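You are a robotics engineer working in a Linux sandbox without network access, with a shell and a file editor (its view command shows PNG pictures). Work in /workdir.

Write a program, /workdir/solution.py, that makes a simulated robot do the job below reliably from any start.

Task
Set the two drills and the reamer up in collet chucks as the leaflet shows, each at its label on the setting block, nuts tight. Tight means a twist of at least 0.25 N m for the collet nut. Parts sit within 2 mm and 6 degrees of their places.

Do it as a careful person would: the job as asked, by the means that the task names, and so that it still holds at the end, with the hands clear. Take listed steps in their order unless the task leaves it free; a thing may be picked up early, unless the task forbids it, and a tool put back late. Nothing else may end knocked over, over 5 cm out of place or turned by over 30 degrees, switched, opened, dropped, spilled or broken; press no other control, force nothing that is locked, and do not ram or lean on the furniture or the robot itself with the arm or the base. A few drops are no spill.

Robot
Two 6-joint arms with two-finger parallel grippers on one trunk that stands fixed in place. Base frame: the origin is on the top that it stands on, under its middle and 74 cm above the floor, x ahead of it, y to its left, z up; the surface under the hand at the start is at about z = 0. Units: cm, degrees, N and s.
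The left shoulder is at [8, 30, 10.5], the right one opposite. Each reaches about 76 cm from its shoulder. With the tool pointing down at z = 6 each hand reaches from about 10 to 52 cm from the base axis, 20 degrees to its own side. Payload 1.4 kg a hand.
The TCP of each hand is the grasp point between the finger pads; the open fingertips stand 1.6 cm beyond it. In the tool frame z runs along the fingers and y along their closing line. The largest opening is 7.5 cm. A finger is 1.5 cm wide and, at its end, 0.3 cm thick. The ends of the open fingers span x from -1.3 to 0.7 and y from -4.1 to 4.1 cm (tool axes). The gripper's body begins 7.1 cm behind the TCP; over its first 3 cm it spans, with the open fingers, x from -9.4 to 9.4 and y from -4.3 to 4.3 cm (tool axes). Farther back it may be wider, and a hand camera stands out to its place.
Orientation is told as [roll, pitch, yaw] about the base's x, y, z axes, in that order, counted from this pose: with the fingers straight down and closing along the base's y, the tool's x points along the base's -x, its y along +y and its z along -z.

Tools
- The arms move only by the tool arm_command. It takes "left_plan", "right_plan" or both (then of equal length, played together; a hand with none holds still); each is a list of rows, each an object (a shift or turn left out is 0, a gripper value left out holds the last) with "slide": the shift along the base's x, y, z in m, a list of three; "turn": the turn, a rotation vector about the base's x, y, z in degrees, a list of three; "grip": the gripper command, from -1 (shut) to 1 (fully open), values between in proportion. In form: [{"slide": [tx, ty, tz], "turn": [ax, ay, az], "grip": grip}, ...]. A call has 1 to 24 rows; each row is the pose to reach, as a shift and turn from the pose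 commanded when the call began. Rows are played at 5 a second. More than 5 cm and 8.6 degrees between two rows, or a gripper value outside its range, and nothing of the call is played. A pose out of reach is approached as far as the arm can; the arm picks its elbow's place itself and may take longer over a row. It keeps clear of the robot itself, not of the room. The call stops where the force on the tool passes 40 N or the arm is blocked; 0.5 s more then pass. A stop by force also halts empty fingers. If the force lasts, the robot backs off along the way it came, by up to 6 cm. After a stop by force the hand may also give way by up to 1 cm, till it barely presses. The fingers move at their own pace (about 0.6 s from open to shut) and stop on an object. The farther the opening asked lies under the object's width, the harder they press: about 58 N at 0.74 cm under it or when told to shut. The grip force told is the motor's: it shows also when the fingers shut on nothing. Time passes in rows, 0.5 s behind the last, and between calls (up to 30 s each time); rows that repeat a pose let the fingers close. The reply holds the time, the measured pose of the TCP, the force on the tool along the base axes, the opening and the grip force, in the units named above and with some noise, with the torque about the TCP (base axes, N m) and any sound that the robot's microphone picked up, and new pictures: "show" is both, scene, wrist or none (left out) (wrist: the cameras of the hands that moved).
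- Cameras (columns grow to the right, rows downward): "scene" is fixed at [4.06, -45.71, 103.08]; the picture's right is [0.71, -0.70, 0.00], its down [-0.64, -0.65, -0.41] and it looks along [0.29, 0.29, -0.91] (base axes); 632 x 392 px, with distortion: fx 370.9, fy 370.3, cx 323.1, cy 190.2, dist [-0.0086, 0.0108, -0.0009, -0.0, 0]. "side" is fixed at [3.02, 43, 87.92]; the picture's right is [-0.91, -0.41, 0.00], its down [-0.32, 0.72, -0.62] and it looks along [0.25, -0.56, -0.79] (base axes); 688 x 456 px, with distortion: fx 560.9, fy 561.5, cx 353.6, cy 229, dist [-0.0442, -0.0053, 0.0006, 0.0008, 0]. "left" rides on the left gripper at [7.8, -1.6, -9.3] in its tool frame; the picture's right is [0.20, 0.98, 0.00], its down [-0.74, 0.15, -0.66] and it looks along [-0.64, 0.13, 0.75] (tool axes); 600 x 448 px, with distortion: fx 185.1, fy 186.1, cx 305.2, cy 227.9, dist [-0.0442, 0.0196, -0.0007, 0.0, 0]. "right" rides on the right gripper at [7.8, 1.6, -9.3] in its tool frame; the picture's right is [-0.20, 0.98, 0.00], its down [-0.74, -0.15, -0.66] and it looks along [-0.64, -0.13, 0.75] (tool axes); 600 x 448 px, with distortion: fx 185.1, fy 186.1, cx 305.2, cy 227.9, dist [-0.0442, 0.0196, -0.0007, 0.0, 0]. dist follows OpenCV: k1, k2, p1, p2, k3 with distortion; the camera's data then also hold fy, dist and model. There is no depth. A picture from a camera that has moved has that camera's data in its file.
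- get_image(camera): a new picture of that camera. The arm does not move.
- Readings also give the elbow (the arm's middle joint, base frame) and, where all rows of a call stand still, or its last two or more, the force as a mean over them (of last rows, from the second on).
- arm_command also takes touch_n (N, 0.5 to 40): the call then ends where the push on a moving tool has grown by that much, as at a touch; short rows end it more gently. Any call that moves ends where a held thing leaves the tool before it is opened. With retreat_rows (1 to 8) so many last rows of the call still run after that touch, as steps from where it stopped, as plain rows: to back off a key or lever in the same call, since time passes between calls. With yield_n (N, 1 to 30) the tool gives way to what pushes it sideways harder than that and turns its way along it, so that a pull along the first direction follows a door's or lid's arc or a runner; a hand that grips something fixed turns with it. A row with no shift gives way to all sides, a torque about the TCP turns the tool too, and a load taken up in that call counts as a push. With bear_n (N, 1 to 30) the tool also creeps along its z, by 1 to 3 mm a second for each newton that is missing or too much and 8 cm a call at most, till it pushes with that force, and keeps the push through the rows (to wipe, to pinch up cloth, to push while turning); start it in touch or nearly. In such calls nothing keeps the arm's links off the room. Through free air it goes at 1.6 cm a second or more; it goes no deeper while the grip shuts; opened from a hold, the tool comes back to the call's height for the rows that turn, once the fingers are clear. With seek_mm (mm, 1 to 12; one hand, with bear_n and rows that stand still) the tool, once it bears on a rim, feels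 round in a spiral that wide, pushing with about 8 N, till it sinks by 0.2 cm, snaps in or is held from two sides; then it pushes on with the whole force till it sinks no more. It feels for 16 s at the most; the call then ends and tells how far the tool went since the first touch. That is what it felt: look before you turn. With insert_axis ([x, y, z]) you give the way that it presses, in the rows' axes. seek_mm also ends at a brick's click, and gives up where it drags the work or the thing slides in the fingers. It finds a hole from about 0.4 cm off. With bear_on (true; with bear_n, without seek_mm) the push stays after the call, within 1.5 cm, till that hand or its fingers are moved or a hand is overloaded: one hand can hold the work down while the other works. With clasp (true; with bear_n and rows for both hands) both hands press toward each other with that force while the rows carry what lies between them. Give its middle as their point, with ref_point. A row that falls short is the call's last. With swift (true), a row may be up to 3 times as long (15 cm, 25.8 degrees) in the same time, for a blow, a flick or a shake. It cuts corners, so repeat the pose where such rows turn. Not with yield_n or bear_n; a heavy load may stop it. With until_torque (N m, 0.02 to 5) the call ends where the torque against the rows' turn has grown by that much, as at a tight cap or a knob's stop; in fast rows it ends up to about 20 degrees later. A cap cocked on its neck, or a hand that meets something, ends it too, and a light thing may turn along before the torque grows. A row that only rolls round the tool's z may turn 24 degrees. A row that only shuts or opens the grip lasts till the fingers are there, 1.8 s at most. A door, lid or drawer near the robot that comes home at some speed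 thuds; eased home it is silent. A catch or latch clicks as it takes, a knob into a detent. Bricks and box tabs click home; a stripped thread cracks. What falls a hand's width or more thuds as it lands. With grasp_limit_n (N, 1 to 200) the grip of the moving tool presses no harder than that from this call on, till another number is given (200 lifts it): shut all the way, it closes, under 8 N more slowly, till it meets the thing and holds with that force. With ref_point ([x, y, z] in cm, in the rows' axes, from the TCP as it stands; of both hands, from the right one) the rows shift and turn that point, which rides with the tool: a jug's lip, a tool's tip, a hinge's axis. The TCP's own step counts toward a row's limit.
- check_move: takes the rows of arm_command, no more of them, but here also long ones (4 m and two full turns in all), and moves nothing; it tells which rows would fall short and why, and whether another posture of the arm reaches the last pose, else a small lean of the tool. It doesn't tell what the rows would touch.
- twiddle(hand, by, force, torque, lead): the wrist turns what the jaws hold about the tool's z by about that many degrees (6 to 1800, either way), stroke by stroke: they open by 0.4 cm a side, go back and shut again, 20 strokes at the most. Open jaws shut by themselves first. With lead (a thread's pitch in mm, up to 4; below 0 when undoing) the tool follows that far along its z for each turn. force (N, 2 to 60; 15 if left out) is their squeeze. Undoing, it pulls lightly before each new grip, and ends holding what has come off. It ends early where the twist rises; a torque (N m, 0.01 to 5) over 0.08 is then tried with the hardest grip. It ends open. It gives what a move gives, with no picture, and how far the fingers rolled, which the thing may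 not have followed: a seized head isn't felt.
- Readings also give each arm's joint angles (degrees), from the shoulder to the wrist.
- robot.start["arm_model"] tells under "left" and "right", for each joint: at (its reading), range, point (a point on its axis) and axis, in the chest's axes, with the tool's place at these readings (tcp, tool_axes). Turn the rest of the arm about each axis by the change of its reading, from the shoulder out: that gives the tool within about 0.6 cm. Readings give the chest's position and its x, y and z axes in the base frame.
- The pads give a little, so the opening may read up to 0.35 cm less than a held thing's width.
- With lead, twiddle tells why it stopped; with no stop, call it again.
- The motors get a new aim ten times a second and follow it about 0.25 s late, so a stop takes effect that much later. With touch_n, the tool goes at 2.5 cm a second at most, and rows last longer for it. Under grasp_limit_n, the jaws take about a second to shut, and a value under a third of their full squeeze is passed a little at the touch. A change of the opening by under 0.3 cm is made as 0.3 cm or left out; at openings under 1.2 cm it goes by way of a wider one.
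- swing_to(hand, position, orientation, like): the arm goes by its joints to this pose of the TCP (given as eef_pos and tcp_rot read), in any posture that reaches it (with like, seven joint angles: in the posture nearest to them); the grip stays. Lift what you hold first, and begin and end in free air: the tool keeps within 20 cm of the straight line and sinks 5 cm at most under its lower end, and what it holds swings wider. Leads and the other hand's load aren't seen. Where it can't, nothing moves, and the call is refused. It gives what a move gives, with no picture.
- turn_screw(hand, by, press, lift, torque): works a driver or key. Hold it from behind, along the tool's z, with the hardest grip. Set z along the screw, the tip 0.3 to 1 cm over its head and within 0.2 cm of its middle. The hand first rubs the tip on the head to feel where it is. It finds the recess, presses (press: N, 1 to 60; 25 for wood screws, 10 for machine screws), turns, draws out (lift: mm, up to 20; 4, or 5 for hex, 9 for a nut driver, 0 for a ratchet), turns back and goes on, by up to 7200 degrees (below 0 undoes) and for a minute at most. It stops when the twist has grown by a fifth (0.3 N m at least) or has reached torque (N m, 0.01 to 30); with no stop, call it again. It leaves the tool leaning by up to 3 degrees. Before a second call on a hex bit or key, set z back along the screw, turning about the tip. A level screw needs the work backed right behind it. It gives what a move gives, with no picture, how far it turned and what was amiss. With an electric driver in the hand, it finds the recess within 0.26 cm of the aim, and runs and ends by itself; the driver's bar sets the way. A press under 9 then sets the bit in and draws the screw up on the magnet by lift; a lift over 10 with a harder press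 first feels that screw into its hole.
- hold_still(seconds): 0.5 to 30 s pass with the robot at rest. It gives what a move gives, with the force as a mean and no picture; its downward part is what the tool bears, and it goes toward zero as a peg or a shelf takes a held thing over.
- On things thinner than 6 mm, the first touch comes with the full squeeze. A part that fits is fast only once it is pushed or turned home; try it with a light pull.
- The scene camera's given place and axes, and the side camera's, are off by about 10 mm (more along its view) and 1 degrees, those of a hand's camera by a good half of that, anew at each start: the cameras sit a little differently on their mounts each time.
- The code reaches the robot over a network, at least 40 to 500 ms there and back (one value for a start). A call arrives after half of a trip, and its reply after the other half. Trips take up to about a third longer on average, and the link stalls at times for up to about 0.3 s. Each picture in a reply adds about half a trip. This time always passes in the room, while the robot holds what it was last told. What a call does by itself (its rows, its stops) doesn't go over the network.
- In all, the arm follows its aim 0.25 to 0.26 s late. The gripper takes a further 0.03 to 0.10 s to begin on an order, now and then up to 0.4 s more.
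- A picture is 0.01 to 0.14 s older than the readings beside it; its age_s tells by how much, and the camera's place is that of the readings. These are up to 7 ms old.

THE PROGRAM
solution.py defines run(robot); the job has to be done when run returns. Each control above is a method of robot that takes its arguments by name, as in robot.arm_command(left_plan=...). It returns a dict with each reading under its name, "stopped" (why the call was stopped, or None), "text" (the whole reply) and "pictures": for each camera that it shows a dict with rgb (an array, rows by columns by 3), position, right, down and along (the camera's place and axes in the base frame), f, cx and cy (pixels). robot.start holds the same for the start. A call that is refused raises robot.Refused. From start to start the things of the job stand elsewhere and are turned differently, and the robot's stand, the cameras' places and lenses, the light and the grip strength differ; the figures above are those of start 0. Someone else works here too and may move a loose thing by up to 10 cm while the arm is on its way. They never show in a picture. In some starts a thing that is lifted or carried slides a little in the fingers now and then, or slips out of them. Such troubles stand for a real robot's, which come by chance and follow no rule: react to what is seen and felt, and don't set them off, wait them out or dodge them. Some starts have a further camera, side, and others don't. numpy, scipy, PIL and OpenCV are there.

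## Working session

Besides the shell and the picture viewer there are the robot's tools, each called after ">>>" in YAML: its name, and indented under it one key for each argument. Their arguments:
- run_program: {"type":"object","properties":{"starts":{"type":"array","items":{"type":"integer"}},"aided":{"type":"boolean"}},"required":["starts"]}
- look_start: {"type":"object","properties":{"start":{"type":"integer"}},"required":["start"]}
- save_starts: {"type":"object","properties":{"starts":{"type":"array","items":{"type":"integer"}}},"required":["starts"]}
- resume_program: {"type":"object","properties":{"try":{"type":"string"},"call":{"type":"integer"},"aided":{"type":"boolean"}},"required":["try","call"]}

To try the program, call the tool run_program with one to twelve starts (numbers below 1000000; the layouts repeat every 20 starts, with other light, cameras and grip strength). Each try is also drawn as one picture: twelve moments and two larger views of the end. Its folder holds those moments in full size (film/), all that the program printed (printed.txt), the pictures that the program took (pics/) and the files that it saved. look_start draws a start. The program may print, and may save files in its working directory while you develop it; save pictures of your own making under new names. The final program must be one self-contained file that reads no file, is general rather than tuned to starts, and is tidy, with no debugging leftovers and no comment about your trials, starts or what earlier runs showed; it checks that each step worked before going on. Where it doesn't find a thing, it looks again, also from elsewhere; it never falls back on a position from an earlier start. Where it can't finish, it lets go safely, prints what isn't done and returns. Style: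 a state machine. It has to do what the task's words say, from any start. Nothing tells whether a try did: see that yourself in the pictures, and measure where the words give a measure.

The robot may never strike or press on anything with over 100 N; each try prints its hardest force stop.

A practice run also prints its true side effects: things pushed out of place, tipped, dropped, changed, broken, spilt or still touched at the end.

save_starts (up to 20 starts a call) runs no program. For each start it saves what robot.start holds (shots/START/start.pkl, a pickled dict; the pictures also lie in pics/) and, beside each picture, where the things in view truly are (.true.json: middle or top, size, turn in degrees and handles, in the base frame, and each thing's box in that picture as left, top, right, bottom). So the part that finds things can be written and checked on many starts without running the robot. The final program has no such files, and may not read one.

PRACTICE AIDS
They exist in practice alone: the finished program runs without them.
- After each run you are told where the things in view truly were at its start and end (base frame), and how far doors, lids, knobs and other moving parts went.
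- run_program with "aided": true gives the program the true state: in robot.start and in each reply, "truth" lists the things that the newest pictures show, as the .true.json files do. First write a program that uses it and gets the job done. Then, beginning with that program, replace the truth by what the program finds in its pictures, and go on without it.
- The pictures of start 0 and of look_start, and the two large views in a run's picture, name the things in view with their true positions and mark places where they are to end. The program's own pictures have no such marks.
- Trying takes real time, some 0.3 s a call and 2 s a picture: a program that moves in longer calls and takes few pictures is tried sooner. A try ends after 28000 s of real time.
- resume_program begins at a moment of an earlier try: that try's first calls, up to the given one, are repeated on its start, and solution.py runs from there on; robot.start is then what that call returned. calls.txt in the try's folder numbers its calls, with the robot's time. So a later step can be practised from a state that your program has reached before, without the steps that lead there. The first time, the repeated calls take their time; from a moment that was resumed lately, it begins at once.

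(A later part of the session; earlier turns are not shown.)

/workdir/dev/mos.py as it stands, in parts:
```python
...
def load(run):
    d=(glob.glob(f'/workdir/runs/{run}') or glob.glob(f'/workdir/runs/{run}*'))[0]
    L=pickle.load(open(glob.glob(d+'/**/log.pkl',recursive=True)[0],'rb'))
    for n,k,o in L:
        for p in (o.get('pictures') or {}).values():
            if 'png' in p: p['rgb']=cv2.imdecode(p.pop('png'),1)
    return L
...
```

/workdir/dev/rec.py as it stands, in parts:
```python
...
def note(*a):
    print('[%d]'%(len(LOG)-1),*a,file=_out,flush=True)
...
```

```bash
cd /workdir; cat src/45_search.py src/70_chart.py; cat dev/e4.py dev/lib.py dev/rec.py
```

```text
# ---------------------------------------------------------------- searching pictures for things

@dataclass
class Rest:
    """A way of lying on the bench, and a spot on the thing that gives it away."""
    pose: Pose
    yaws: range
    anchor: np.ndarray
    tint: int
    spot: float
    most: int


ON_SIDE = about(X, 90)
RESTS = {BLOCK: [Rest(Pose(), range(0, 360, 4), vec(-3.02, -3.94, BLOCK_TOP), BLUE, 0.35, 30)],
         CHUCK_STAND: [Rest(Pose(), range(0, 180, 9), vec(0, 0, 4.6), LIGHT, 2.8, 500)],
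         TOOL_STAND: [Rest(Pose(), range(0, 360, 12), vec(0, 0, 2.5), LIGHT, 4.0, 400)],
         LEAFLET: [Rest(Pose(), range(-150, -20, 6), vec(0, -8.2, 3), LIGHT, 1.0, 900)],
         NUT: [Rest(Pose(), range(1), vec(0, 0, 2.4), DARK, 1.4, 1000)],
         CHUCK: [Rest(Pose(0.3 * Z), range(0, 180, 60), vec(0, 0, 5), DARK, 1.9, 500),
                 Rest(Pose(2.3 * Z, ON_SIDE), range(0, 360, 24), vec(0, 0, 4.8), DARK, 1.0, 400)]}
RESTS.update({collet: [Rest(Pose(0.1 * Z), range(1), vec(0, 0, 3.5), colour, 0.8, 200),
                       Rest(Pose(0.87 * Z, about(X, 82.5)), range(0, 360, 20), vec(0, 0, 3.2), colour, 0.4, 60)]
              for collet, colour in zip(COLLETS, COLOURS)})


class Sight:
    """A picture prepared for searching: known things and the arms tell nothing, stands are background."""

    def __init__(self, cell, view, but=()):
        self.view, self.pose = view, view.camera.pose
        self.stands = [thing for thing in cell.things if thing.shape in (CHUCK_STAND, TOOL_STAND) and thing not in but]
        width, height = view.size.astype(int)
        uv = grid((1.5, width), (1.5, height), 4)[:, :2]
        rays = view.rays(uv) @ self.pose.R.T
        ends = self.pose.p + rays * (self.pose.p[2] / np.maximum(-rays[:, 2], 0.1))[:, None]

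        def mask(ignored, grow):
            small = cell.hidden(view.camera, ends, ignored).reshape(len(np.unique(uv[:, 1])), -1)
            return cv2.dilate(cv2.resize(small.astype(np.float32), (width, height)), np.ones((grow, grow)))

        on_stand = mask([thing for thing in cell.things if thing not in self.stands], 3)
        maps = view.tint_maps(on_stand)
        told = np.repeat(1 - mask([*but, *self.stands], 5)[None], len(maps), 0)
        told[:, [0, -1]] = told[:, :, [0, -1]] = 0
        maps[CLEAR] += on_stand * (-maps[DARK] - maps[CLEAR])
        told[[SOLID, SHINY, LIGHT]] *= 1 - on_stand
        self.atlas = np.stack([maps * told, told], -1).reshape(-1, width, 2)

    def shows(self, points):
        shown = self.view.frames(self.pose.local(points), -40)
        for stand in self.stands:
            for solid in stand.shape.solids:
                shown &= ~solid.hides(stand.pose.local(self.pose.p), stand.pose.local(points), -0.3)
        return shown

    def read(self, places, offsets, tints):
        """Agreement with the tints, and how much is told, at the offsets from each place."""
        points = self.pose.local(places).astype(np.float32)[:, None] + (offsets @ self.pose.R).astype(np.float32)
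        uv = np.clip(self.view.pixels(points), 0, self.view.size - 1)
        uv[..., 1] += tints * self.view.size[1]
        sharpness = np.minimum(self.view.focal[0] / np.linalg.norm(places - self.pose.p, axis=1) / 6, 1)
        return sample(self.atlas, uv) * sharpness[:, None, None]


def likeness(sights, shape, R, places):
    """From -1 to 1: how well a shape, turned by R, fits the pictures at each of the places."""
    tints = shape.skin[:, 6]
    shine = np.where(tints == SHINY, np.clip(2 * shape.skin[:, 3:6] @ R[2], 0, 1), 1)
    groups = np.c_[tints != CLEAR, tints == CLEAR, tints == RESTS[shape][0].tint] * shine[:, None]
    sums = np.zeros((len(places), 2, 3))
    for sight in sights:
        near = sight.shows(places + R @ shape.centre)
        if near.any():
            ways = (sight.pose.p - places[near]) @ R - shape.centre
            weight = shape.shown[(ways @ SIGHT_LINES.T).argmax(1)]
            values = sight.read(places[near], shape.skin[:, :3] @ R.T, tints) * weight[..., None]
            sums[near] += values.transpose(0, 2, 1) @ groups / (weight @ groups + 0.1)[:, None]
    body, around, telltale = (sums[:, 0] / (sums[:, 1] + 0.25)).T
    return body - 0.4 * np.maximum(body - around, 0) - 0.6 * np.maximum(body - telltale, 0)


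def patches(sights, places, radius, tint):
    """From -1 to 1: how well a level ring at each of the places shows one tint."""
    sums = np.zeros((len(places), 2))
    for sight in sights:
        near = sight.shows(places)
        if near.any():
            sums[near] += sight.read(places[near], ring(radius, 0, 8)[:, :3], np.full(8, tint)).mean(1)
    return sums[:, 0] / (sums[:, 1] + 0.25)


def polish(sights, shape, pose, turn):
    """Climb to the best place and heading nearby."""
    for scale in (0.6, 0.3, 0.15):
        shifts, best = grid((-1, 1), (-1, 1), 1) * scale, (-2, pose)
        for degrees in (0, -turn * scale, turn * scale) if turn else (0,):
            turned = pose.turned(about(Z, degrees), pose @ shape.centre)
            scores = likeness(sights, shape, turned.R, turned.p + shifts)
            if scores.max() > best[0]:
                best = scores.max(), turned.shifted(shifts[scores.argmax()])
        score, pose = best
    return score, pose


def search(sights, shape, places, count=1):
    """The likeliest poses of a shape resting at any of the places on the bench, with their scores."""
    found = []
    for rest in RESTS[shape]:
        anchors = places + Z * (rest.pose @ rest.anchor)[2]
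        scores = patches(sights, anchors, rest.spot, rest.tint)
        anchors, scores = anchors[scores > -0.5], scores[scores > -0.5]
        if not len(anchors):
            continue
        if shape.reach < 8:
            scores -= np.maximum(patches(sights, anchors, 4.5, rest.tint) + 0.3, 0)
        anchors = anchors[np.argsort(-scores)[:rest.most]]
        turns = [about(Z, yaw) @ rest.pose.R for yaw in rest.yaws]
        scores = np.array([likeness(sights, shape, R, anchors - R @ rest.anchor) for R in turns])
        best, scores = scores.argmax(0), scores.max(0)
        for _ in range(2 * count + 2):
            i = scores.argmax()
            if scores[i] < 0.05:
                break
            pose = Pose(anchors[i] - turns[best[i]] @ rest.anchor, turns[best[i]])
            found.append(polish(sights, shape, pose, rest.yaws.step if len(turns) > 1 else 0))
            scores[np.linalg.norm(anchors - anchors[i], axis=1) < 0.3 * shape.reach + 0.8] = -1
    chosen = []
    for score, pose in sorted(found, key=lambda item: -item[0]):
        if all(norm((pose @ shape.centre - other @ shape.centre)[:2]) > 3.9 for _, other in chosen):
            chosen.append((score, pose))
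    return chosen[:count]


# ---------------------------------------------------------------- finding out where things are

BENCH = grid((4, 68), (-70, 50), 0.6)
WIDE_BENCH = grid((14, 74), (-68, 40), 1.2)
LOOKOUTS = {'right': (-55, -5, 40), 'left': (10, -30, -65)}


def park(arm):
    travel(arm, facing_out(arm.side, arm.side * 70, 19, 19, 8), 7.5)


class Chart:
    """The block, the stands and the parts: finds them, and keeps track of them."""

    def __init__(self, cell):
        self.cell = cell
        self.block = self.leaflet = self.tool_stand = self.chuck_stand = None
        self.chucks, self.nuts, self.collets, self.tools = [], [], [None] * 3, [None] * 3

    @property
    def landmarks(self):
        return [thing for thing in (self.block, self.chuck_stand, self.tool_stand) if thing]

    def bearings(self, view):
        """Correct the camera's place by the fingers and by the large things in its picture."""
        for arm in self.cell.arms:
            if view.camera is arm.camera:
                self.cell.measure(view, arm.hand, 0.55)
        for thing in sorted(self.landmarks, key=lambda thing: norm(thing.centre - view.camera.pose.p)):
            self.cell.measure(view, thing, 0.55)
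        return view

    def look(self, arm):
        return self.bearings(self.cell.picture(arm.name))

    def sights(self, views, but=()):
        return [Sight(self.cell, self.bearings(view), but) for view in self.cell.recall(views)]

    def find_fixed(self, views):
        cell = self.cell
        if not self.block:
            found = [(*best, view) for view in cell.recall(views) for best in search([Sight(cell, view)], BLOCK, BENCH)]
            score, pose, view = max(found, key=lambda item: item[0], default=(0, None, None))
            if score < 0.45:
                return
            self.block = cell.add('block', BLOCK, pose, spread_of((1.5, 1.5, 0.02), (0.02, 0.02, 3)))
            views.insert(0, views.pop(views.index(view)))
        for name, shape in (('leaflet', LEAFLET), ('tool_stand', TOOL_STAND), ('chuck_stand', CHUCK_STAND)):
            if not getattr(self, name):
                for score, pose in search(self.sights(views), shape, WIDE_BENCH):
                    if score > 0.5:
                        setattr(self, name, cell.add(name, shape, pose, spread_of((0.8, 0.8, 0.02), (0.02, 0.02, 3))))

    def holes(self, shape):
        """Where a part of this shape may stand in a stand."""
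        stand, holes = (self.chuck_stand, CHUCK_HOLES) if shape is CHUCK else (self.tool_stand, COLLET_HOLES)
        return [stand.pose @ hole for hole in holes] if stand and shape is not NUT else []

    def resting(self, shape, pose):
        """A found pose put down on the bench or into a hole, and how far it is in doubt."""
        if pose.axis[2] < 0.7:
            return pose, doubt(shape, pose.R, (0.5, 0.5, 0.15), (5, 5, 10), 12)
        foot_place = next((hole for hole in self.holes(shape) if norm((hole - pose.p)[:2]) < 1.6), pose.p * (1, 1, 0))
        tilt = 1.5 if shape is CHUCK else 0.2
        return Pose(foot_place, pose.R), doubt(shape, pose.R, (0.5, 0.5, 0.03), (tilt, tilt, 12))

    def add_part(self, name, shape, pose):
        part = self.cell.add(name, shape, *self.resting(shape, pose))
        part.sure = False
        return part

    def find_parts(self, views):
        if self.tool_stand and not self.tools[0]:
            for k, hole in enumerate((2, 0, 1)):
                pose = self.tool_stand.pose @ Pose(TOOL_HOLES[hole])
                self.tools[k] = self.cell.add(TOOL_NAMES[k], TOOLS[k], pose, doubt(TOOLS[k], pose.R, (0.3, 0.3, 0.03), 0.5))
        for name, shape, parts in (('chuck', CHUCK, self.chucks), ('nut', NUT, self.nuts)):
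            if len(parts) < 3:
                found = search(self.sights(views), shape, BENCH, 3 - len(parts))
                parts += [self.add_part(name, shape, pose) for score, pose in found if score > 0.5]
        sights = self.sights(views)
        for k, shape in enumerate(COLLETS):
            for score, pose in search(sights, shape, BENCH) if not self.collets[k] else ():
                if score > 0.38:
                    self.collets[k] = self.add_part(COLLET_NAMES[k], shape, pose)

    def explore(self):
        cell = self.cell
        views = [self.look(arm) for arm in cell.arms]
        for arm in (cell.right, cell.left):
            for heading in LOOKOUTS[arm.name]:
                travel(arm, facing_out(arm.side, heading, 24, 21, 12), 7.5 if heading == LOOKOUTS[arm.name][0] else 0, show='wrist')
                views.append(self.look(arm))
            park(arm)
        views.append(cell.picture('scene'))
        self.find_fixed(views)
        self.find_parts(views)

    def recognise(self, view, part):
        """Fit a part to a close picture, trying each way in which a chuck's flats may be turned."""
        if part.shape is CHUCK and not part.sure:
            options = [self.resting(CHUCK, part.pose @ Pose(R=about(Z, spin))) for spin in range(0, 180, 26)]
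            merits = []
            for option in options:
                part.put(*option)
                fit = self.cell.align(view, part)[0]
                merits.append(fit.merit if fit else 0)
            part.put(*options[int(np.argmax(merits))])
        fit = self.cell.measure(view, part, 0.4)
        part.sure = bool(fit)
        return fit

    def socket(self, k):
        """The pose of a chuck seated in the block."""
        return self.block.pose @ Pose(((k - 1) * SOCKET_PITCH, 0, BLOCK_TOP - SHANK))


TOOL_NAMES = ('spot drill', 'twist drill', 'reamer')
COLLET_NAMES = ('large collet', 'small collet', 'medium collet')


def grasp_pose(az,pitch,h):
    return Pose((0,0,h),about(Z,az)@about(Y,-pitch)@DOWN)
def st(arm,tag=''):
    o=LOG[-1][2]; note(tag,'p',arm.pose.p,'rd',arm.reading.p,'w',arm.width,'gf',o.get(arm.name+'_grip_force'),'F',arm.force,'T',arm.torque,'stop',o.get('stopped'))
def truth(name,near):
    T=[t for n,k,o in LOG if o.get('truth') for t in [o['truth']]][-1]
    ts=[t for t in T if t['name']==name]
    if ts: t=min(ts,key=lambda t:norm(near-t['centre'])); return t['centre'],t['yaw'],t['tilt']
def desc(part):
    return part.name,part.centre,'yaw %.1f tilt %.1f'%(bearing(part.pose.R[:,0]),angle(part.pose.axis,Z)),truth('collet '+part.name if part.name in('chuck','nut') else part.name,part.centre)
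def pick(ch,arm,part,pitch,h,width,az=None):
    cell=ch.cell
    az=bearing(part.centre-foot(arm.side)) if az is None else az
    G=lambda:Pose(part.pose.p,turning(Z,part.pose.axis))@grasp_pose(az,pitch,h)
    back=lambda d:G().shifted(-G().axis*d)
    travel(arm,back(5),min(7.5,width+2.4),show='wrist')
    f=ch.recognise(ch.look(arm),part); note('pre',f and f.support,*desc(part))
    arm.glide(back(2.5),show='wrist'); f=ch.recognise(ch.look(arm),part); note('pre2',f and f.support,*desc(part),'err',arm.pose.p-back(2.5).p)
    arm.glide(G(),1.0,show='wrist'); f=ch.recognise(ch.look(arm),part); note('at',f and f.support,*desc(part),'err',G().local(arm.pose.p)); st(arm)
    arm.grip(0); st(arm,'closed')
    rel=arm.pose.inverse@part.pose
    c=rel@vec(0,0,h); rel=rel.shifted(-c[1]*Y)
    part.put(rel,doubt(part.shape,rel.R,(.2,.1,.2),(1.5,3,3)),arm.linkage); arm.held=part
def inhand(ch,arm,tag=''):
    part=arm.held; f=ch.cell.measure(ch.look(arm),part,.35)
    note('inhand',tag,f and round(f.support,2),part.placement.p,part.placement.axis,*desc(part))
def main(r):
    cell=Cell(r); ch=Chart(cell); ch.explore()
    for t in cell.things[1:]: note(*desc(t))
    arm=cell.right
    part=min(ch.chucks,key=lambda c:norm(c.centre-foot(-1)))
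    pick(ch,arm,part,20,7.4,3.2)
    arm.glide(arm.pose.shifted(Z*7),rests=3,show='wrist'); st(arm,'lifted'); inhand(ch,arm)
    k=1
    goals=[ch.socket(k)@Pose(R=about(Z,a)) for a in(0,180)]
    i=int(np.argmax([slack(arm.linkage.joints_for(g.shifted(Z*4.6)@part.placement.inverse)) for g in goals]))
    H=lambda dz:(ch.socket(k)@Pose((0,0,dz),about(Z,180*i)))@part.placement.inverse
    travel(arm,H(6.5),show='wrist'); inhand(ch,arm); st(arm)
    for _ in range(4):
        arm.glide(H(4.4),1.0,rests=2,show='wrist'); inhand(ch,arm); st(arm); note('tip err',ch.socket(k).local(part.pose.p))
    for dz in(3.8,3.2,2.2,1.2,.5,0,-.3):
        arm.glide(H(dz),.3,rests=3,show='wrist'); st(arm,dz); inhand(ch,arm); note('tip',ch.socket(k).local(part.pose.p))
    arm.grip(5.5); st(arm,'open')
    part.put(ch.socket(k),spread_of(.1,(1,1,3))); arm.held=None
    arm.glide(arm.pose.shifted(-arm.pose.axis*4),show='wrist'); f=cell.measure(ch.look(arm),part,.3); note(f and f.support,*desc(part),ch.socket(k).p)
# loads src/*.py into this namespace + debug helpers
import os; os.environ['OPENBLAS_NUM_THREADS']='1'
import glob as _g, sys, pickle, time
for _f in sorted(_g.glob('/workdir/src/*.py')):
    exec(compile(open(_f).read(), _f, 'exec'))
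sys.path.insert(0,'/workdir/dev')
from mos import load, sheet
np.set_printoptions(precision=2, suppress=True, linewidth=200)
class Fake:
    def __init__(self, start): self.start = start
def overlay(cell, view, things, k=2, crop=None, pad=25):
    im = np.clip(view.image*1.25,0,255).astype(np.uint8)[:, :, ::-1]
    allu=[]
    pts=[]
    for t in things:
        P = view.camera.pose.inverse @ t.pose
        e = t.shape.outline(P.local(np.zeros(3)))
        e = e[view.frames(P @ e[:, :3])]
        if not len(e): continue
        h = cell.hidden(view.camera, t.pose @ e[:, :3], [t])
        for s in getattr(t.shape,'solids',[]): h |= s.hides(P.local(np.zeros(3)), e[:, :3], -0.07)
        u = view.pixels(P @ e[~h, :3]); pts.append(u)
        u2 = view.pixels(P @ (e[~h, :3]+0.01*e[~h,3:6])); 
        if crop is t: allu.append(view.pixels(P @ e[:, :3]))
    x0=y0=0
    if allu:
        a=np.vstack(allu); c=(a.min(0)+a.max(0))/2; r=(a.max(0)-a.min(0)).max()/2+pad
        x0,y0=(c-r).astype(int); n=int(2*r)
        im=cv2.copyMakeBorder(im,400,400,400,400,0)[y0+400:y0+400+n,x0+400:x0+400+n]
        k=k/n
    im = cv2.resize(im, None, fx=k, fy=k, interpolation=cv2.INTER_CUBIC)
    for u in pts:
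        for x, y in u: cv2.circle(im, (int(((x-x0+.5)*k-.5)*8), int(((y-y0+.5)*k-.5)*8)), 9, (0,255,0), -1, cv2.LINE_AA, 3)
    return im
def label(im,s):
    cv2.putText(im,s,(3,14),0,0.45,(0,0,0),3); cv2.putText(im,s,(3,14),0,0.45,(0,255,255),1); return im
SHAPES={'collet chuck':CHUCK,'collet nut':NUT,'large collet':COLLETS[0],'small collet':COLLETS[1],'medium collet':COLLETS[2],'spot drill':TOOLS[0],'twist drill':TOOLS[1],'reamer':TOOLS[2],'chuck stand':CHUCK_STAND,'drill stand':TOOL_STAND,'leaflet':LEAFLET}
def truth_of(log):
    T={}
    for n,k,o in log:
        for t in o.get('truth',[]): T[(t['name'],tuple(t['centre']))]=t
    return list(T.values())
def true_pose(t):
    s=SHAPES[t['name']]
    return Pose(np.array(t['centre'])-Z*(s.height/2 if s is not NUT else 1.3), about(Z,t['yaw']))
import pickle, traceback
LOG=[]
_out=open('notes.txt','w')
np.set_printoptions(precision=2, suppress=True, linewidth=200)
def note(*a):
    print('[%d]'%(len(LOG)-1),*a,file=_out,flush=True)
class Rec:
    def __init__(self, robot):
        self._r = robot; LOG.append(('start', {}, robot.start)); self.start = robot.start; self.Refused = robot.Refused
    def __getattr__(self, name):
        f = getattr(self._r, name)
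        def call(**kw):
            out = f(**kw); LOG.append((name, kw, out)); return out
        return call
def save_log():
    for n,k,o in LOG:
        for p in (o.get('pictures') or {}).values():
            p['png']=cv2.imencode('.png',p.pop('rgb'),[cv2.IMWRITE_PNG_COMPRESSION,1])[1]
    pickle.dump(LOG, open('log.pkl', 'wb'))
def run(robot):
    r = Rec(robot)
    try: main(r)
    except Exception: traceback.print_exc(); traceback.print_exc(file=_out)
    finally: save_log(); _out.close()
```

```bash
cd /workdir; ls runs/007_start11 runs/007_start11/film; cat runs/007_start11/notes.txt | head -40; cat runs/007_start11/calls.txt | cut -c1-200 | head -30; cat dev/mos.py
```

```text
runs/007_start11:
calls.txt
film
film.png
log.pkl
notes.txt
pics
printed.txt
solution.py

runs/007_start11/film:
00_0s.png
01_6s.png
02_13s.png
03_26s.png
04_26s.png
05_43s.png
06_49s.png
07_54s.png
08_61s.png
09_73s.png
10_78s.png
11_78s.png
[9] block [ 29.7  -18.1    2.83] yaw -90.3 tilt 0.0 None
[9] leaflet [ 63.11 -19.14  13.25] yaw -84.9 tilt 0.0 None
[9] tool_stand [ 37.04 -42.87   1.7 ] yaw -75.0 tilt 0.0 None
[9] chuck_stand [42.8  12.6   2.27] yaw 94.1 tilt 0.0 None
[9] spot drill [ 41.48 -48.14   5.65] yaw -75.2 tilt 0.0 ([42.2, -47.9, 5.7], -75.0, 0)
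[9] twist drill [ 38.31 -36.16   5.65] yaw -75.2 tilt 0.0 ([38.9, -36.0, 5.7], -75.0, 0)
[9] reamer [ 39.9  -42.15   5.65] yaw -75.2 tilt 0.0 ([40.5, -41.9, 5.7], -75.0, 0)
[9] chuck [25.6   5.45  4.5 ] yaw 120.0 tilt 0.0 ([26.0, 5.5, 4.5], 25.0, 0)
[9] chuck [ 41.2 -11.8   4.5] yaw 60.0 tilt 0.0 ([41.8, -11.4, 4.5], 145.0, 0)
[9] chuck [42.25 20.29  5.08] yaw 18.0 tilt 0.0 ([42.5, 20.5, 5.1], -86.0, 0)
[9] nut [29.5  14.15  1.18] yaw 0.0 tilt 0.0 ([29.9, 14.4, 1.3], 66.0, 0)
[9] nut [ 20.95 -11.95   1.18] yaw 0.0 tilt 0.0 ([21.3, -12.0, 1.3], 91.0, 0)
[9] nut [12.25  1.7   1.18] yaw 0.0 tilt 0.0 ([12.6, 2.1, 1.3], 8.0, 0)
[9] large collet [ 19.45 -52.3    1.75] yaw 0.0 tilt 0.0 ([20.2, -52.2, 1.8], -2.0, 0)
[9] small collet [ 20.8  -56.8    1.75] yaw 0.0 tilt 0.0 ([21.3, -56.6, 1.8], -89.0, 0)
[9] medium collet [ 17.5  -41.5    1.75] yaw 0.0 tilt 0.0 ([18.0, -41.4, 1.8], 116.0, 0)
[10] pre 0.5753677842201859 chuck [ 41.39 -11.58   4.48] yaw 144.3 tilt 0.3 ([41.8, -11.4, 4.5], 145.0, 0)
[11] pre2 0.5733319299713281 chuck [ 41.45 -11.48   4.47] yaw 144.2 tilt 0.3 ([41.8, -11.4, 4.5], 145.0, 0) err [ 0.09 -0.04  0.03]
[12] at 0.6626585076063638 chuck [ 41.55 -11.41   4.43] yaw 144.3 tilt 0.3 ([41.8, -11.4, 4.5], 145.0, 0) err [-0.07 -0.06  0.1 ]
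[12]  p [ 41.66 -11.44   7.26] rd [ 41.96 -10.87   7.56] w 5.61 gf 0.1 F [0.3 0.1 0.2] T [-0.01  0.04  0.02] stop None
[13] closed p [ 41.72 -11.38   7.09] rd [ 42.04 -10.83   7.39] w 0.0 gf 41.8 F [0.93 0.35 0.23] T [ 0.02  0.   -0.01] stop None
[14] lifted p [ 41.59 -11.4   14.15] rd [ 41.84 -11.    14.42] w 0.0 gf 41.9 F [-1.42 -0.66 -0.54] T [-0.01  0.   -0.01] stop None
[14] inhand  None [ 2.68 -0.01  6.64] [-0.35  0.   -0.94] chuck [ 41.41 -11.52  11.51] yaw 144.4 tilt 0.2 ([40.0, -14.9, 2.1], 150.0, 90)
[15] inhand  None [ 2.68 -0.01  6.64] [-0.35  0.   -0.94] chuck [ 30.73 -17.95  11.84] yaw 89.8 tilt 0.3 ([40.0, -14.9, 2.1], 150.0, 90)
[15]  p [ 30.91 -18.03  14.5 ] rd [ 31.38 -17.72  14.66] w 0.0 gf 41.4 F [ 1.6  1.1 -0.1] T [ 0.03 -0.06  0.05] stop None
[16] inhand  None [ 2.68 -0.01  6.64] [-0.35  0.   -0.94] chuck [ 30.49 -18.05   9.77] yaw 89.8 tilt 0.5 ([40.0, -14.9, 2.1], 150.0, 90)
[16]  p [ 30.67 -18.13  12.43] rd [ 31.15 -17.78  12.58] w 0.0 gf 42.2 F [0.72 0.62 0.32] T [-0.04  0.01 -0.01] stop None
[16] tip err [ 0.01 -0.12  4.43]
[17] inhand  None [ 2.68 -0.01  6.64] [-0.35  0.   -0.94] chuck [ 30.54 -18.04   9.76] yaw 89.4 tilt 0.1 ([40.0, -14.9, 2.1], 150.0, 90)
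[17]  p [ 30.7  -18.13  12.42] rd [ 31.2  -17.78  12.56] w 0.0 gf 42.1 F [ 0.01 -0.35 -0.08] T [0.02 0.01 0.02] stop None
[17] tip err [-0.01 -0.01  4.42]
[18] inhand  None [ 2.68 -0.01  6.64] [-0.35  0.   -0.94] chuck [ 30.57 -17.96   9.61] yaw 89.9 tilt 0.5 ([40.0, -14.9, 2.1], 150.0, 90)
[18]  p [ 30.72 -18.06  12.27] rd [ 31.26 -17.79  12.42] w 0.0 gf 41.9 F [1.04 0.76 0.63] T [-0.03  0.    0.01] stop None
[18] tip err [-0.11  0.04  4.27]
[19] inhand  None [ 2.68 -0.01  6.64] [-0.35  0.   -0.94] chuck [ 30.55 -18.12   9.76] yaw 89.8 tilt 0.4 ([40.0, -14.9, 2.1], 150.0, 90)
[19]  p [ 30.7  -18.19  12.42] rd [ 31.22 -17.86  12.57] w 0.0 gf 42.2 F [-0.35 -0.67 -0.85] T [0.07 0.04 0.  ] stop None
[19] tip err [0.1  0.04 4.42]
[20] 3.8 p [ 30.71 -18.13  11.93] rd [ 31.26 -17.79  12.07] w 0.0 gf 42.0 F [-0.11 -0.24  0.47] T [0.01 0.05 0.  ] stop None
[20] inhand  None [ 2.68 -0.01  6.64] [-0.35  0.   -0.94] chuck [ 30.54 -18.01   9.3 ] yaw 89.5 tilt 0.1 ([40.0, -14.9, 2.1], 150.0, 90)
[20] tip [-0.02  0.01  3.96]
1 3.2 s arm_command
2 6.0 s arm_command
3 8.7 s arm_command
4 13.1 s arm_command
5 15.3 s arm_command
6 17.7 s arm_command
7 20.2 s arm_command
8 25.5 s arm_command
9 25.7 s get_image
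10 43.2 s arm_command
11 45.0 s arm_command
12 46.6 s arm_command
13 48.7 s arm_command
14 50.6 s arm_command
15 54.2 s arm_command
16 56.1 s arm_command
17 57.5 s arm_command
18 59.0 s arm_command
19 60.5 s arm_command
20 62.6 s arm_command
21 64.6 s arm_command
22 66.9 s arm_command
23 69.0 s arm_command
24 71.1 s arm_command
25 72.9 s arm_command
26 74.6 s arm_command
27 76.7 s arm_command
28 78.0 s arm_command
import sys,pickle,cv2,numpy as np,glob
def load(run):
    d=(glob.glob(f'/workdir/runs/{run}') or glob.glob(f'/workdir/runs/{run}*'))[0]
    L=pickle.load(open(glob.glob(d+'/**/log.pkl',recursive=True)[0],'rb'))
    for n,k,o in L:
        for p in (o.get('pictures') or {}).values():
            if 'png' in p: p['rgb']=cv2.imdecode(p.pop('png'),1)
    return L
def pics(log):
    return {(i,c):p for i,(n,k,o) in enumerate(log) for c,p in (o.get('pictures') or {}).items()}
def sheet(ims,cols,out):
    h=max(i.shape[0] for i in ims); w=max(i.shape[1] for i in ims)
    ims=[cv2.copyMakeBorder(i,0,h-i.shape[0],0,w-i.shape[1],0) for i in ims]
    while len(ims)%cols: ims.append(ims[0]*0)
    cv2.imwrite(out,np.vstack([np.hstack(ims[i:i+cols]) for i in range(0,len(ims),cols)]))
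if __name__=='__main__':
    P=pics(load(sys.argv[1])); cols=int(sys.argv[2]); k=float(sys.argv[3]); ims=[]
    for a in sys.argv[4:]:
        f=a.split(':'); i=int(f[0].rstrip('lrsd')); cam={'l':'left','r':'right','s':'scene','d':'side'}.get(f[0][-1])
        p=[v for (j,c),v in P.items() if j==i and (cam is None or c==cam)][0]
        im=p['rgb'][:,:,::-1].copy()
        if len(f)>1: x0,y0,x1,y1=map(int,f[1].split(',')); im=im[y0:y1,x0:x1]
        kk=float(f[2]) if len(f)>2 else k
        im=cv2.resize(im,None,fx=kk,fy=kk,interpolation=cv2.INTER_CUBIC if kk>1 else cv2.INTER_AREA); cv2.putText(im,f[0],(3,18),0,0.6,(0,255,255),2); ims.append(im)
    sheet(ims,cols,'/workdir/v/o.png')
```

```bash
cd /workdir; python3 dev/mos.py 007_start11 2 1.0 10 11 12 14; python3 - <<'E'
import sys; sys.path.insert(0,'dev')
from mos import load
L=load('007_start11')
for i in (12,13,14):
    n,k,o=L[i]
    print(i,{a:(b if 'plan' not in a else (len(b),b[0],b[-1])) for a,b in k.items()})
    print(o['text'][:1500])
E
```

```text
12 {'right_plan': (4, {'slide': [0.0023533901478710105, 0.0016115248929550673, -0.007885995785490074], 'turn': [0.018505948650741122, -0.03224764943387507, 0.0681136758589656]}, {'slide': [0.00705567957878209, 0.004844399467190108, -0.023659198431537583], 'turn': [0.05676702668132403, -0.09755844946719634, 0.20594593828604274]}), 'show': 'wrist'}
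time: 46.6
left_eef_pos: [12.46, 47.75, 19.08]
left_tcp_rot: [0.1, -7.6, 69.6]
left_contact_force: [0.5, 0.5, 0.6]
left_wrist_torque: [0.03, -0.01, -0.03]
left_width: 7.49
left_grip_force: 0.1
left_joint angles: [-69.8, -13.4, 0.0, 100.3, 85.4, 90.1, -0.2]
left_elbow: [4.61, 26.2, 36.19]
right_eef_pos: [41.96, -10.87, 7.56]
right_tcp_rot: [2.4, -22.3, 24.3]
right_contact_force: [0.3, 0.1, 0.2]
right_wrist_torque: [-0.01, 0.04, 0.02]
right_width: 5.61
right_grip_force: 0.1
right_joint angles: [27.2, 19.3, 0.0, 93.5, 44.8, 88.7, 2.6]
right_elbow: [15.61, -25.1, 35.39]
right joints allow a turn about the tool's z of: [120.0, -120.0]
chest position: [-0.02, -0.01, 10.51]
chest axes: [[1.0, 0.0, 0.0], [0.0, 1.0, 0.0], [0.0, 0.0, 1.0]]
13 {'right_plan': (4, {'slide': [-1.4210854715202004e-16, -1.7763568394002505e-17, -4.4408920985006264e-17], 'turn': [5.0606586348731356e-20, 4.625056845852392e-18, 5.281361720129461e-19], 'grip': -1.0}, {'slide': [-1.4210854715202004e-16, -1.7763568394002505e-17, -4.4408920985006264e-17], 'turn': [5.0606586348731356e-20, 4.625056845852392e-18, 5.281361720129461e-19], 'grip': -1.0})}
time: 48.7
left_eef_pos: [12.45, 47.75, 19.08]
left_tcp_rot: [0.1, -7.6, 69.6]
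left_contact_force: [-0.1, -0.2, 0.5]
left_mean force: [0.14, 0.16, 0.29]
left_wrist_torque: [-0.01, -0.06, -0.01]
left_width: 7.49
left_grip_force: 0.1
left_joint angles: [-69.8, -13.4, 0.0, 100.3, 85.4, 90.1, -0.2]
left_elbow: [4.61, 26.2, 36.19]
right_eef_pos: [42.04, -10.83, 7.39]
right_tcp_rot: [2.5, -22.7, 24.4]
right_contact_force: [-0.6, 1.2, 0.0]
right_mean force: [0.93, 0.35, 0.23]
right_wrist_torque: [0.02, 0.0, -0.01]
right_width: 0.0
right_grip_force: 41.8
right_joint angles: [27.2, 19.2, 0.0, 94.1, 43.9, 88.6, 2.6]
right_elbow: [15.51, -25.09, 35.4]
right joints allow a turn about the tool's z of: [120.0, -120.0]
chest position: [-0.02, -0.01, 10.51]
chest axes: [[1.0, 0.0, 0.0], [0.0, 1.0, 0.0], [0.0, 0.0, 1.0]]
14 {'right_plan': (6, {'slide': [-0.00035548430807033073, -0.0004067495475990768, 0.023288002316118515], 'turn': [-0.0150213744914628, 0.025420483184539617, -0.0007788606795113722]}, {'slide': [-0.0010962491000703523, -0.0012220810812405601, 0.06979181078687806], 'turn': [-0.04359491437079448, 0.07559248173045875, -0.0009241190123870494]}), 'show': 'wrist'}
time: 50.6
left_eef_pos: [12.45, 47.75, 19.08]
left_tcp_rot: [0.1, -7.6, 69.6]
left_contact_force: [-0.2, 0.4, -0.2]
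left_mean force: [0.23, 0.24, 0.12]
left_wrist_torque: [0.01, -0.03, -0.02]
left_width: 7.49
left_grip_force: 0.1
left_joint angles: [-69.8, -13.4, 0.0, 100.3, 85.4, 90.1, -0.2]
left_elbow: [4.59, 26.1, 36.2]
right_eef_pos: [41.84, -11.0, 14.42]
right_tcp_rot: [2.5, -22.7, 24.4]
right_contact_force: [-1.1, -0.4, -0.7]
right_mean force: [-1.42, -0.66, -0.54]
right_wrist_torque: [-0.01, 0.0, -0.01]
right_width: 0.0
right_grip_force: 41.9
right_joint angles: [27.1, 18.2, 0.0, 79.5, 59.5, 88.5, 2.4]
right_elbow: [15.12, -25.29, 35.6]
right joints allow a turn about the tool's z of: [120.0, -120.0]
chest position: [-0.02, -0.01, 10.51]
chest axes: [[1.0, 0.0, 0.0], [0.0, 1.0, 0.0], [0.0, 0.0, 1.0]]
```

View /workdir/v/o.png

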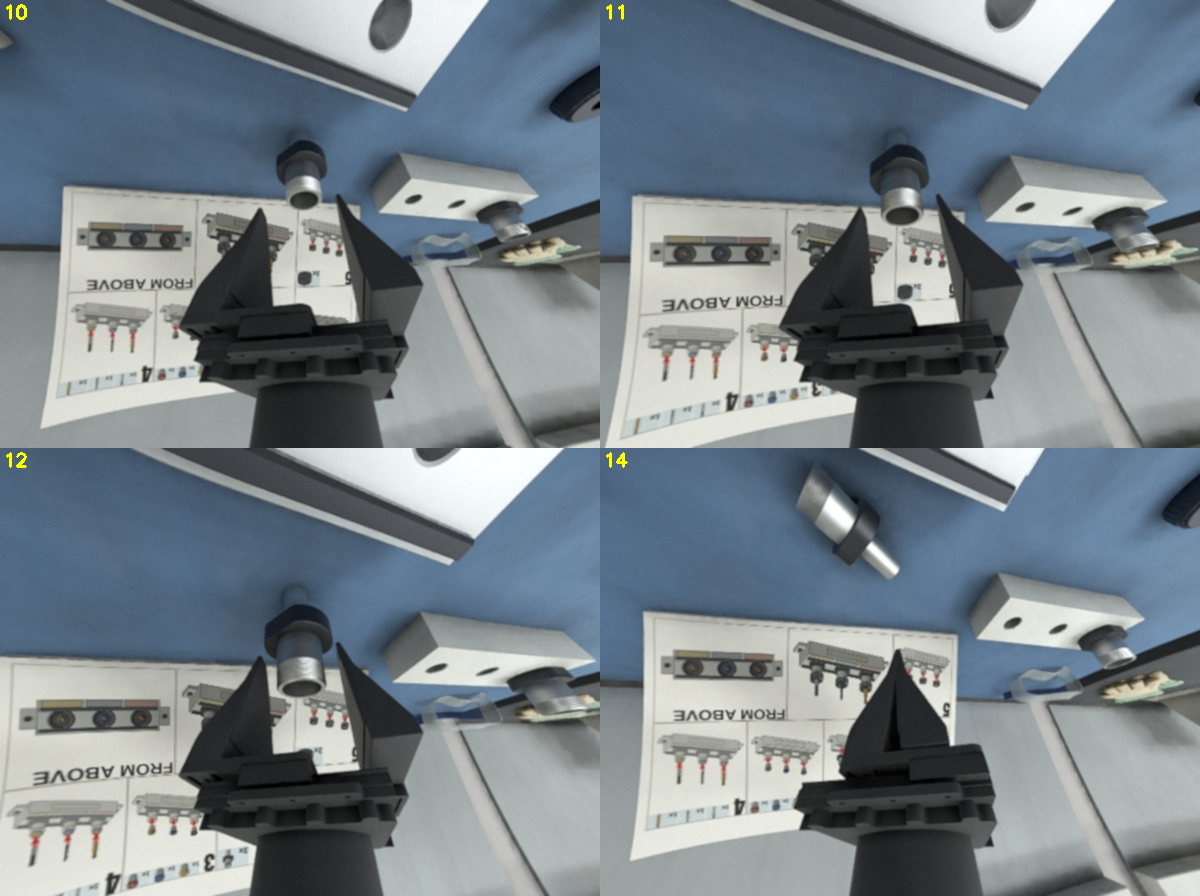

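```bash
cd /workdir; cat dev/build.sh; cat > dev/e5.py <<'E'
def main(r):
    import os
    note(os.path.exists('/workdir/runs/007_start11/log.pkl'), os.getcwd())
    for w in (5.0,4.4,4.0,3.6,3.2,2.8,2.0):
        o=r.arm_command(right_plan=[{'grip':w/3.75-1}]*3,show='wrist')
        note(w,o['right_width'],o['right_grip_force'],o['right_eef_pos'],o['right_tcp_rot'],o['right_mean force'],[(t['centre'],t['tilt']) for t in o['truth'] if t['name']=='collet chuck' and abs(t['centre'][1]+12)<6])
E
dev/build.sh e5.py
```

```text
#!/bin/bash
# build.sh [experiment.py]  -> solution.py with recorder ; build.sh final -> clean
cd /workdir
if [ "$1" = final ]; then cat src/*.py > solution.py; else cat src/*.py dev/rec.py dev/$1 > solution.py; fi
python3 -m py_compile solution.py
```

>>> resume_program:
  try: "007_start11"
  call: 12
  aided: true

```text
start 11: the program ran to its end; ended at 57 s after 7 calls; force stops 0; side effects: tl chuck2 is still touched; picture: runs/008_start11/film.png
truly, at the start (base frame, cm): collet chuck middle [42.5, 20.5, 5.1], turned -86.0 degrees; large collet middle [20.2, -52.2, 1.8], turned -2.0 degrees; spot drill middle [42.2, -47.9, 5.7], turned -75.0 degrees; collet chuck middle [26.0, 5.5, 4.5], turned 25.0 degrees; small collet middle [21.3, -56.6, 1.8], turned -89.0 degrees; twist drill middle [38.9, -36.0, 5.7], turned -75.0 degrees; collet chuck middle [41.8, -11.4, 4.5], turned 145.0 degrees; medium collet middle [18.0, -41.4, 1.8], turned 116.0 degrees; reamer middle [40.5, -41.9, 5.7], turned -75.0 degrees; collet nut middle [29.9, 14.4, 1.3], turned 66.0 degrees; collet nut middle [12.6, 2.1, 1.3], turned 8.0 degrees; collet nut middle [21.3, -12.0, 1.3], turned 91.0 degrees; drill stand middle [37.7,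 -42.7, 1.7], turned -75.0 degrees; chuck stand middle [43.1, 12.8, 2.3], turned -86.0 degrees; safety goggles middle [64.0, 35.0, 3.7], turned -70.0 degrees; leaflet middle [63.2, -17.5, 13.3], turned -84.0 degrees
truly, at the end (base frame, cm): collet chuck middle [42.5, 20.5, 5.1], turned -86.0 degrees; large collet middle [20.2, -52.2, 1.8], turned -2.0 degrees; spot drill middle [42.2, -47.9, 5.7], turned -75.0 degrees; collet chuck middle [26.0, 5.5, 4.5], turned 25.0 degrees; small collet middle [21.3, -56.6, 1.8], turned -89.0 degrees; twist drill middle [38.9, -36.0, 5.7], turned -75.0 degrees; collet chuck middle [41.5, -11.6, 4.5], turned 149.0 degrees; medium collet middle [18.0, -41.4, 1.8], turned 116.0 degrees; reamer middle [40.5, -41.9, 5.7], turned -75.0 degrees; collet nut middle [29.9, 14.4, 1.3], turned 66.0 degrees; collet nut middle [12.6, 2.1, 1.3], turned 8.0 degrees; collet nut middle [21.3, -12.0, 1.3], turned 91.0 degrees; leaflet middle [63.2, -17.5, 13.3], turned -84.0 degrees; chuck stand middle [43.1, 12.8, 2.3], turned -86.0 degrees; drill stand middle [37.7, -42.7, 1.7], turned -75.0 degrees
```

```bash
cd /workdir; cat runs/008_start11/notes.txt; python3 dev/mos.py 008_start11 4 2.0 1:230,110,380,290 2:230,110,380,290 3:230,110,380,290 4:230,110,380,290 5:230,110,380,290 6:230,110,380,290 7:230,110,380,290
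```

```text
[0] True /workdir/runs/008_start11
[1] 5.0 5.02 0.1 [41.94, -10.86, 7.51] [2.5, -22.3, 24.3] [0.11, 0.61, 0.47] [([41.8, -11.4, 4.5], 0)]
[2] 4.4 4.55 8.8 [42.15, -10.75, 7.56] [2.8, -22.9, 24.3] [0.16, 0.1, 0.64] [([41.5, -11.6, 4.5], 4)]
[3] 4.0 4.52 35.8 [42.16, -10.76, 7.57] [2.8, -22.9, 24.3] [-0.01, -0.14, 0.38] [([41.5, -11.6, 4.5], 4)]
[4] 3.6 4.49 53.8 [42.16, -10.76, 7.57] [2.8, -22.9, 24.3] [0.08, 0.5, 0.31] [([41.5, -11.5, 4.5], 4)]
[5] 3.2 4.49 53.8 [42.16, -10.76, 7.57] [2.8, -22.9, 24.3] [0.12, 0.21, 0.3] [([41.5, -11.6, 4.5], 4)]
[6] 2.8 4.49 54.3 [42.16, -10.76, 7.57] [2.8, -22.9, 24.3] [0.31, 0.08, 0.41] [([41.5, -11.6, 4.5], 4)]
[7] 2.0 4.49 54.3 [42.16, -10.76, 7.57] [2.8, -22.9, 24.3] [0.36, 0.03, 0.26] [([41.5, -11.6, 4.5], 4)]
```

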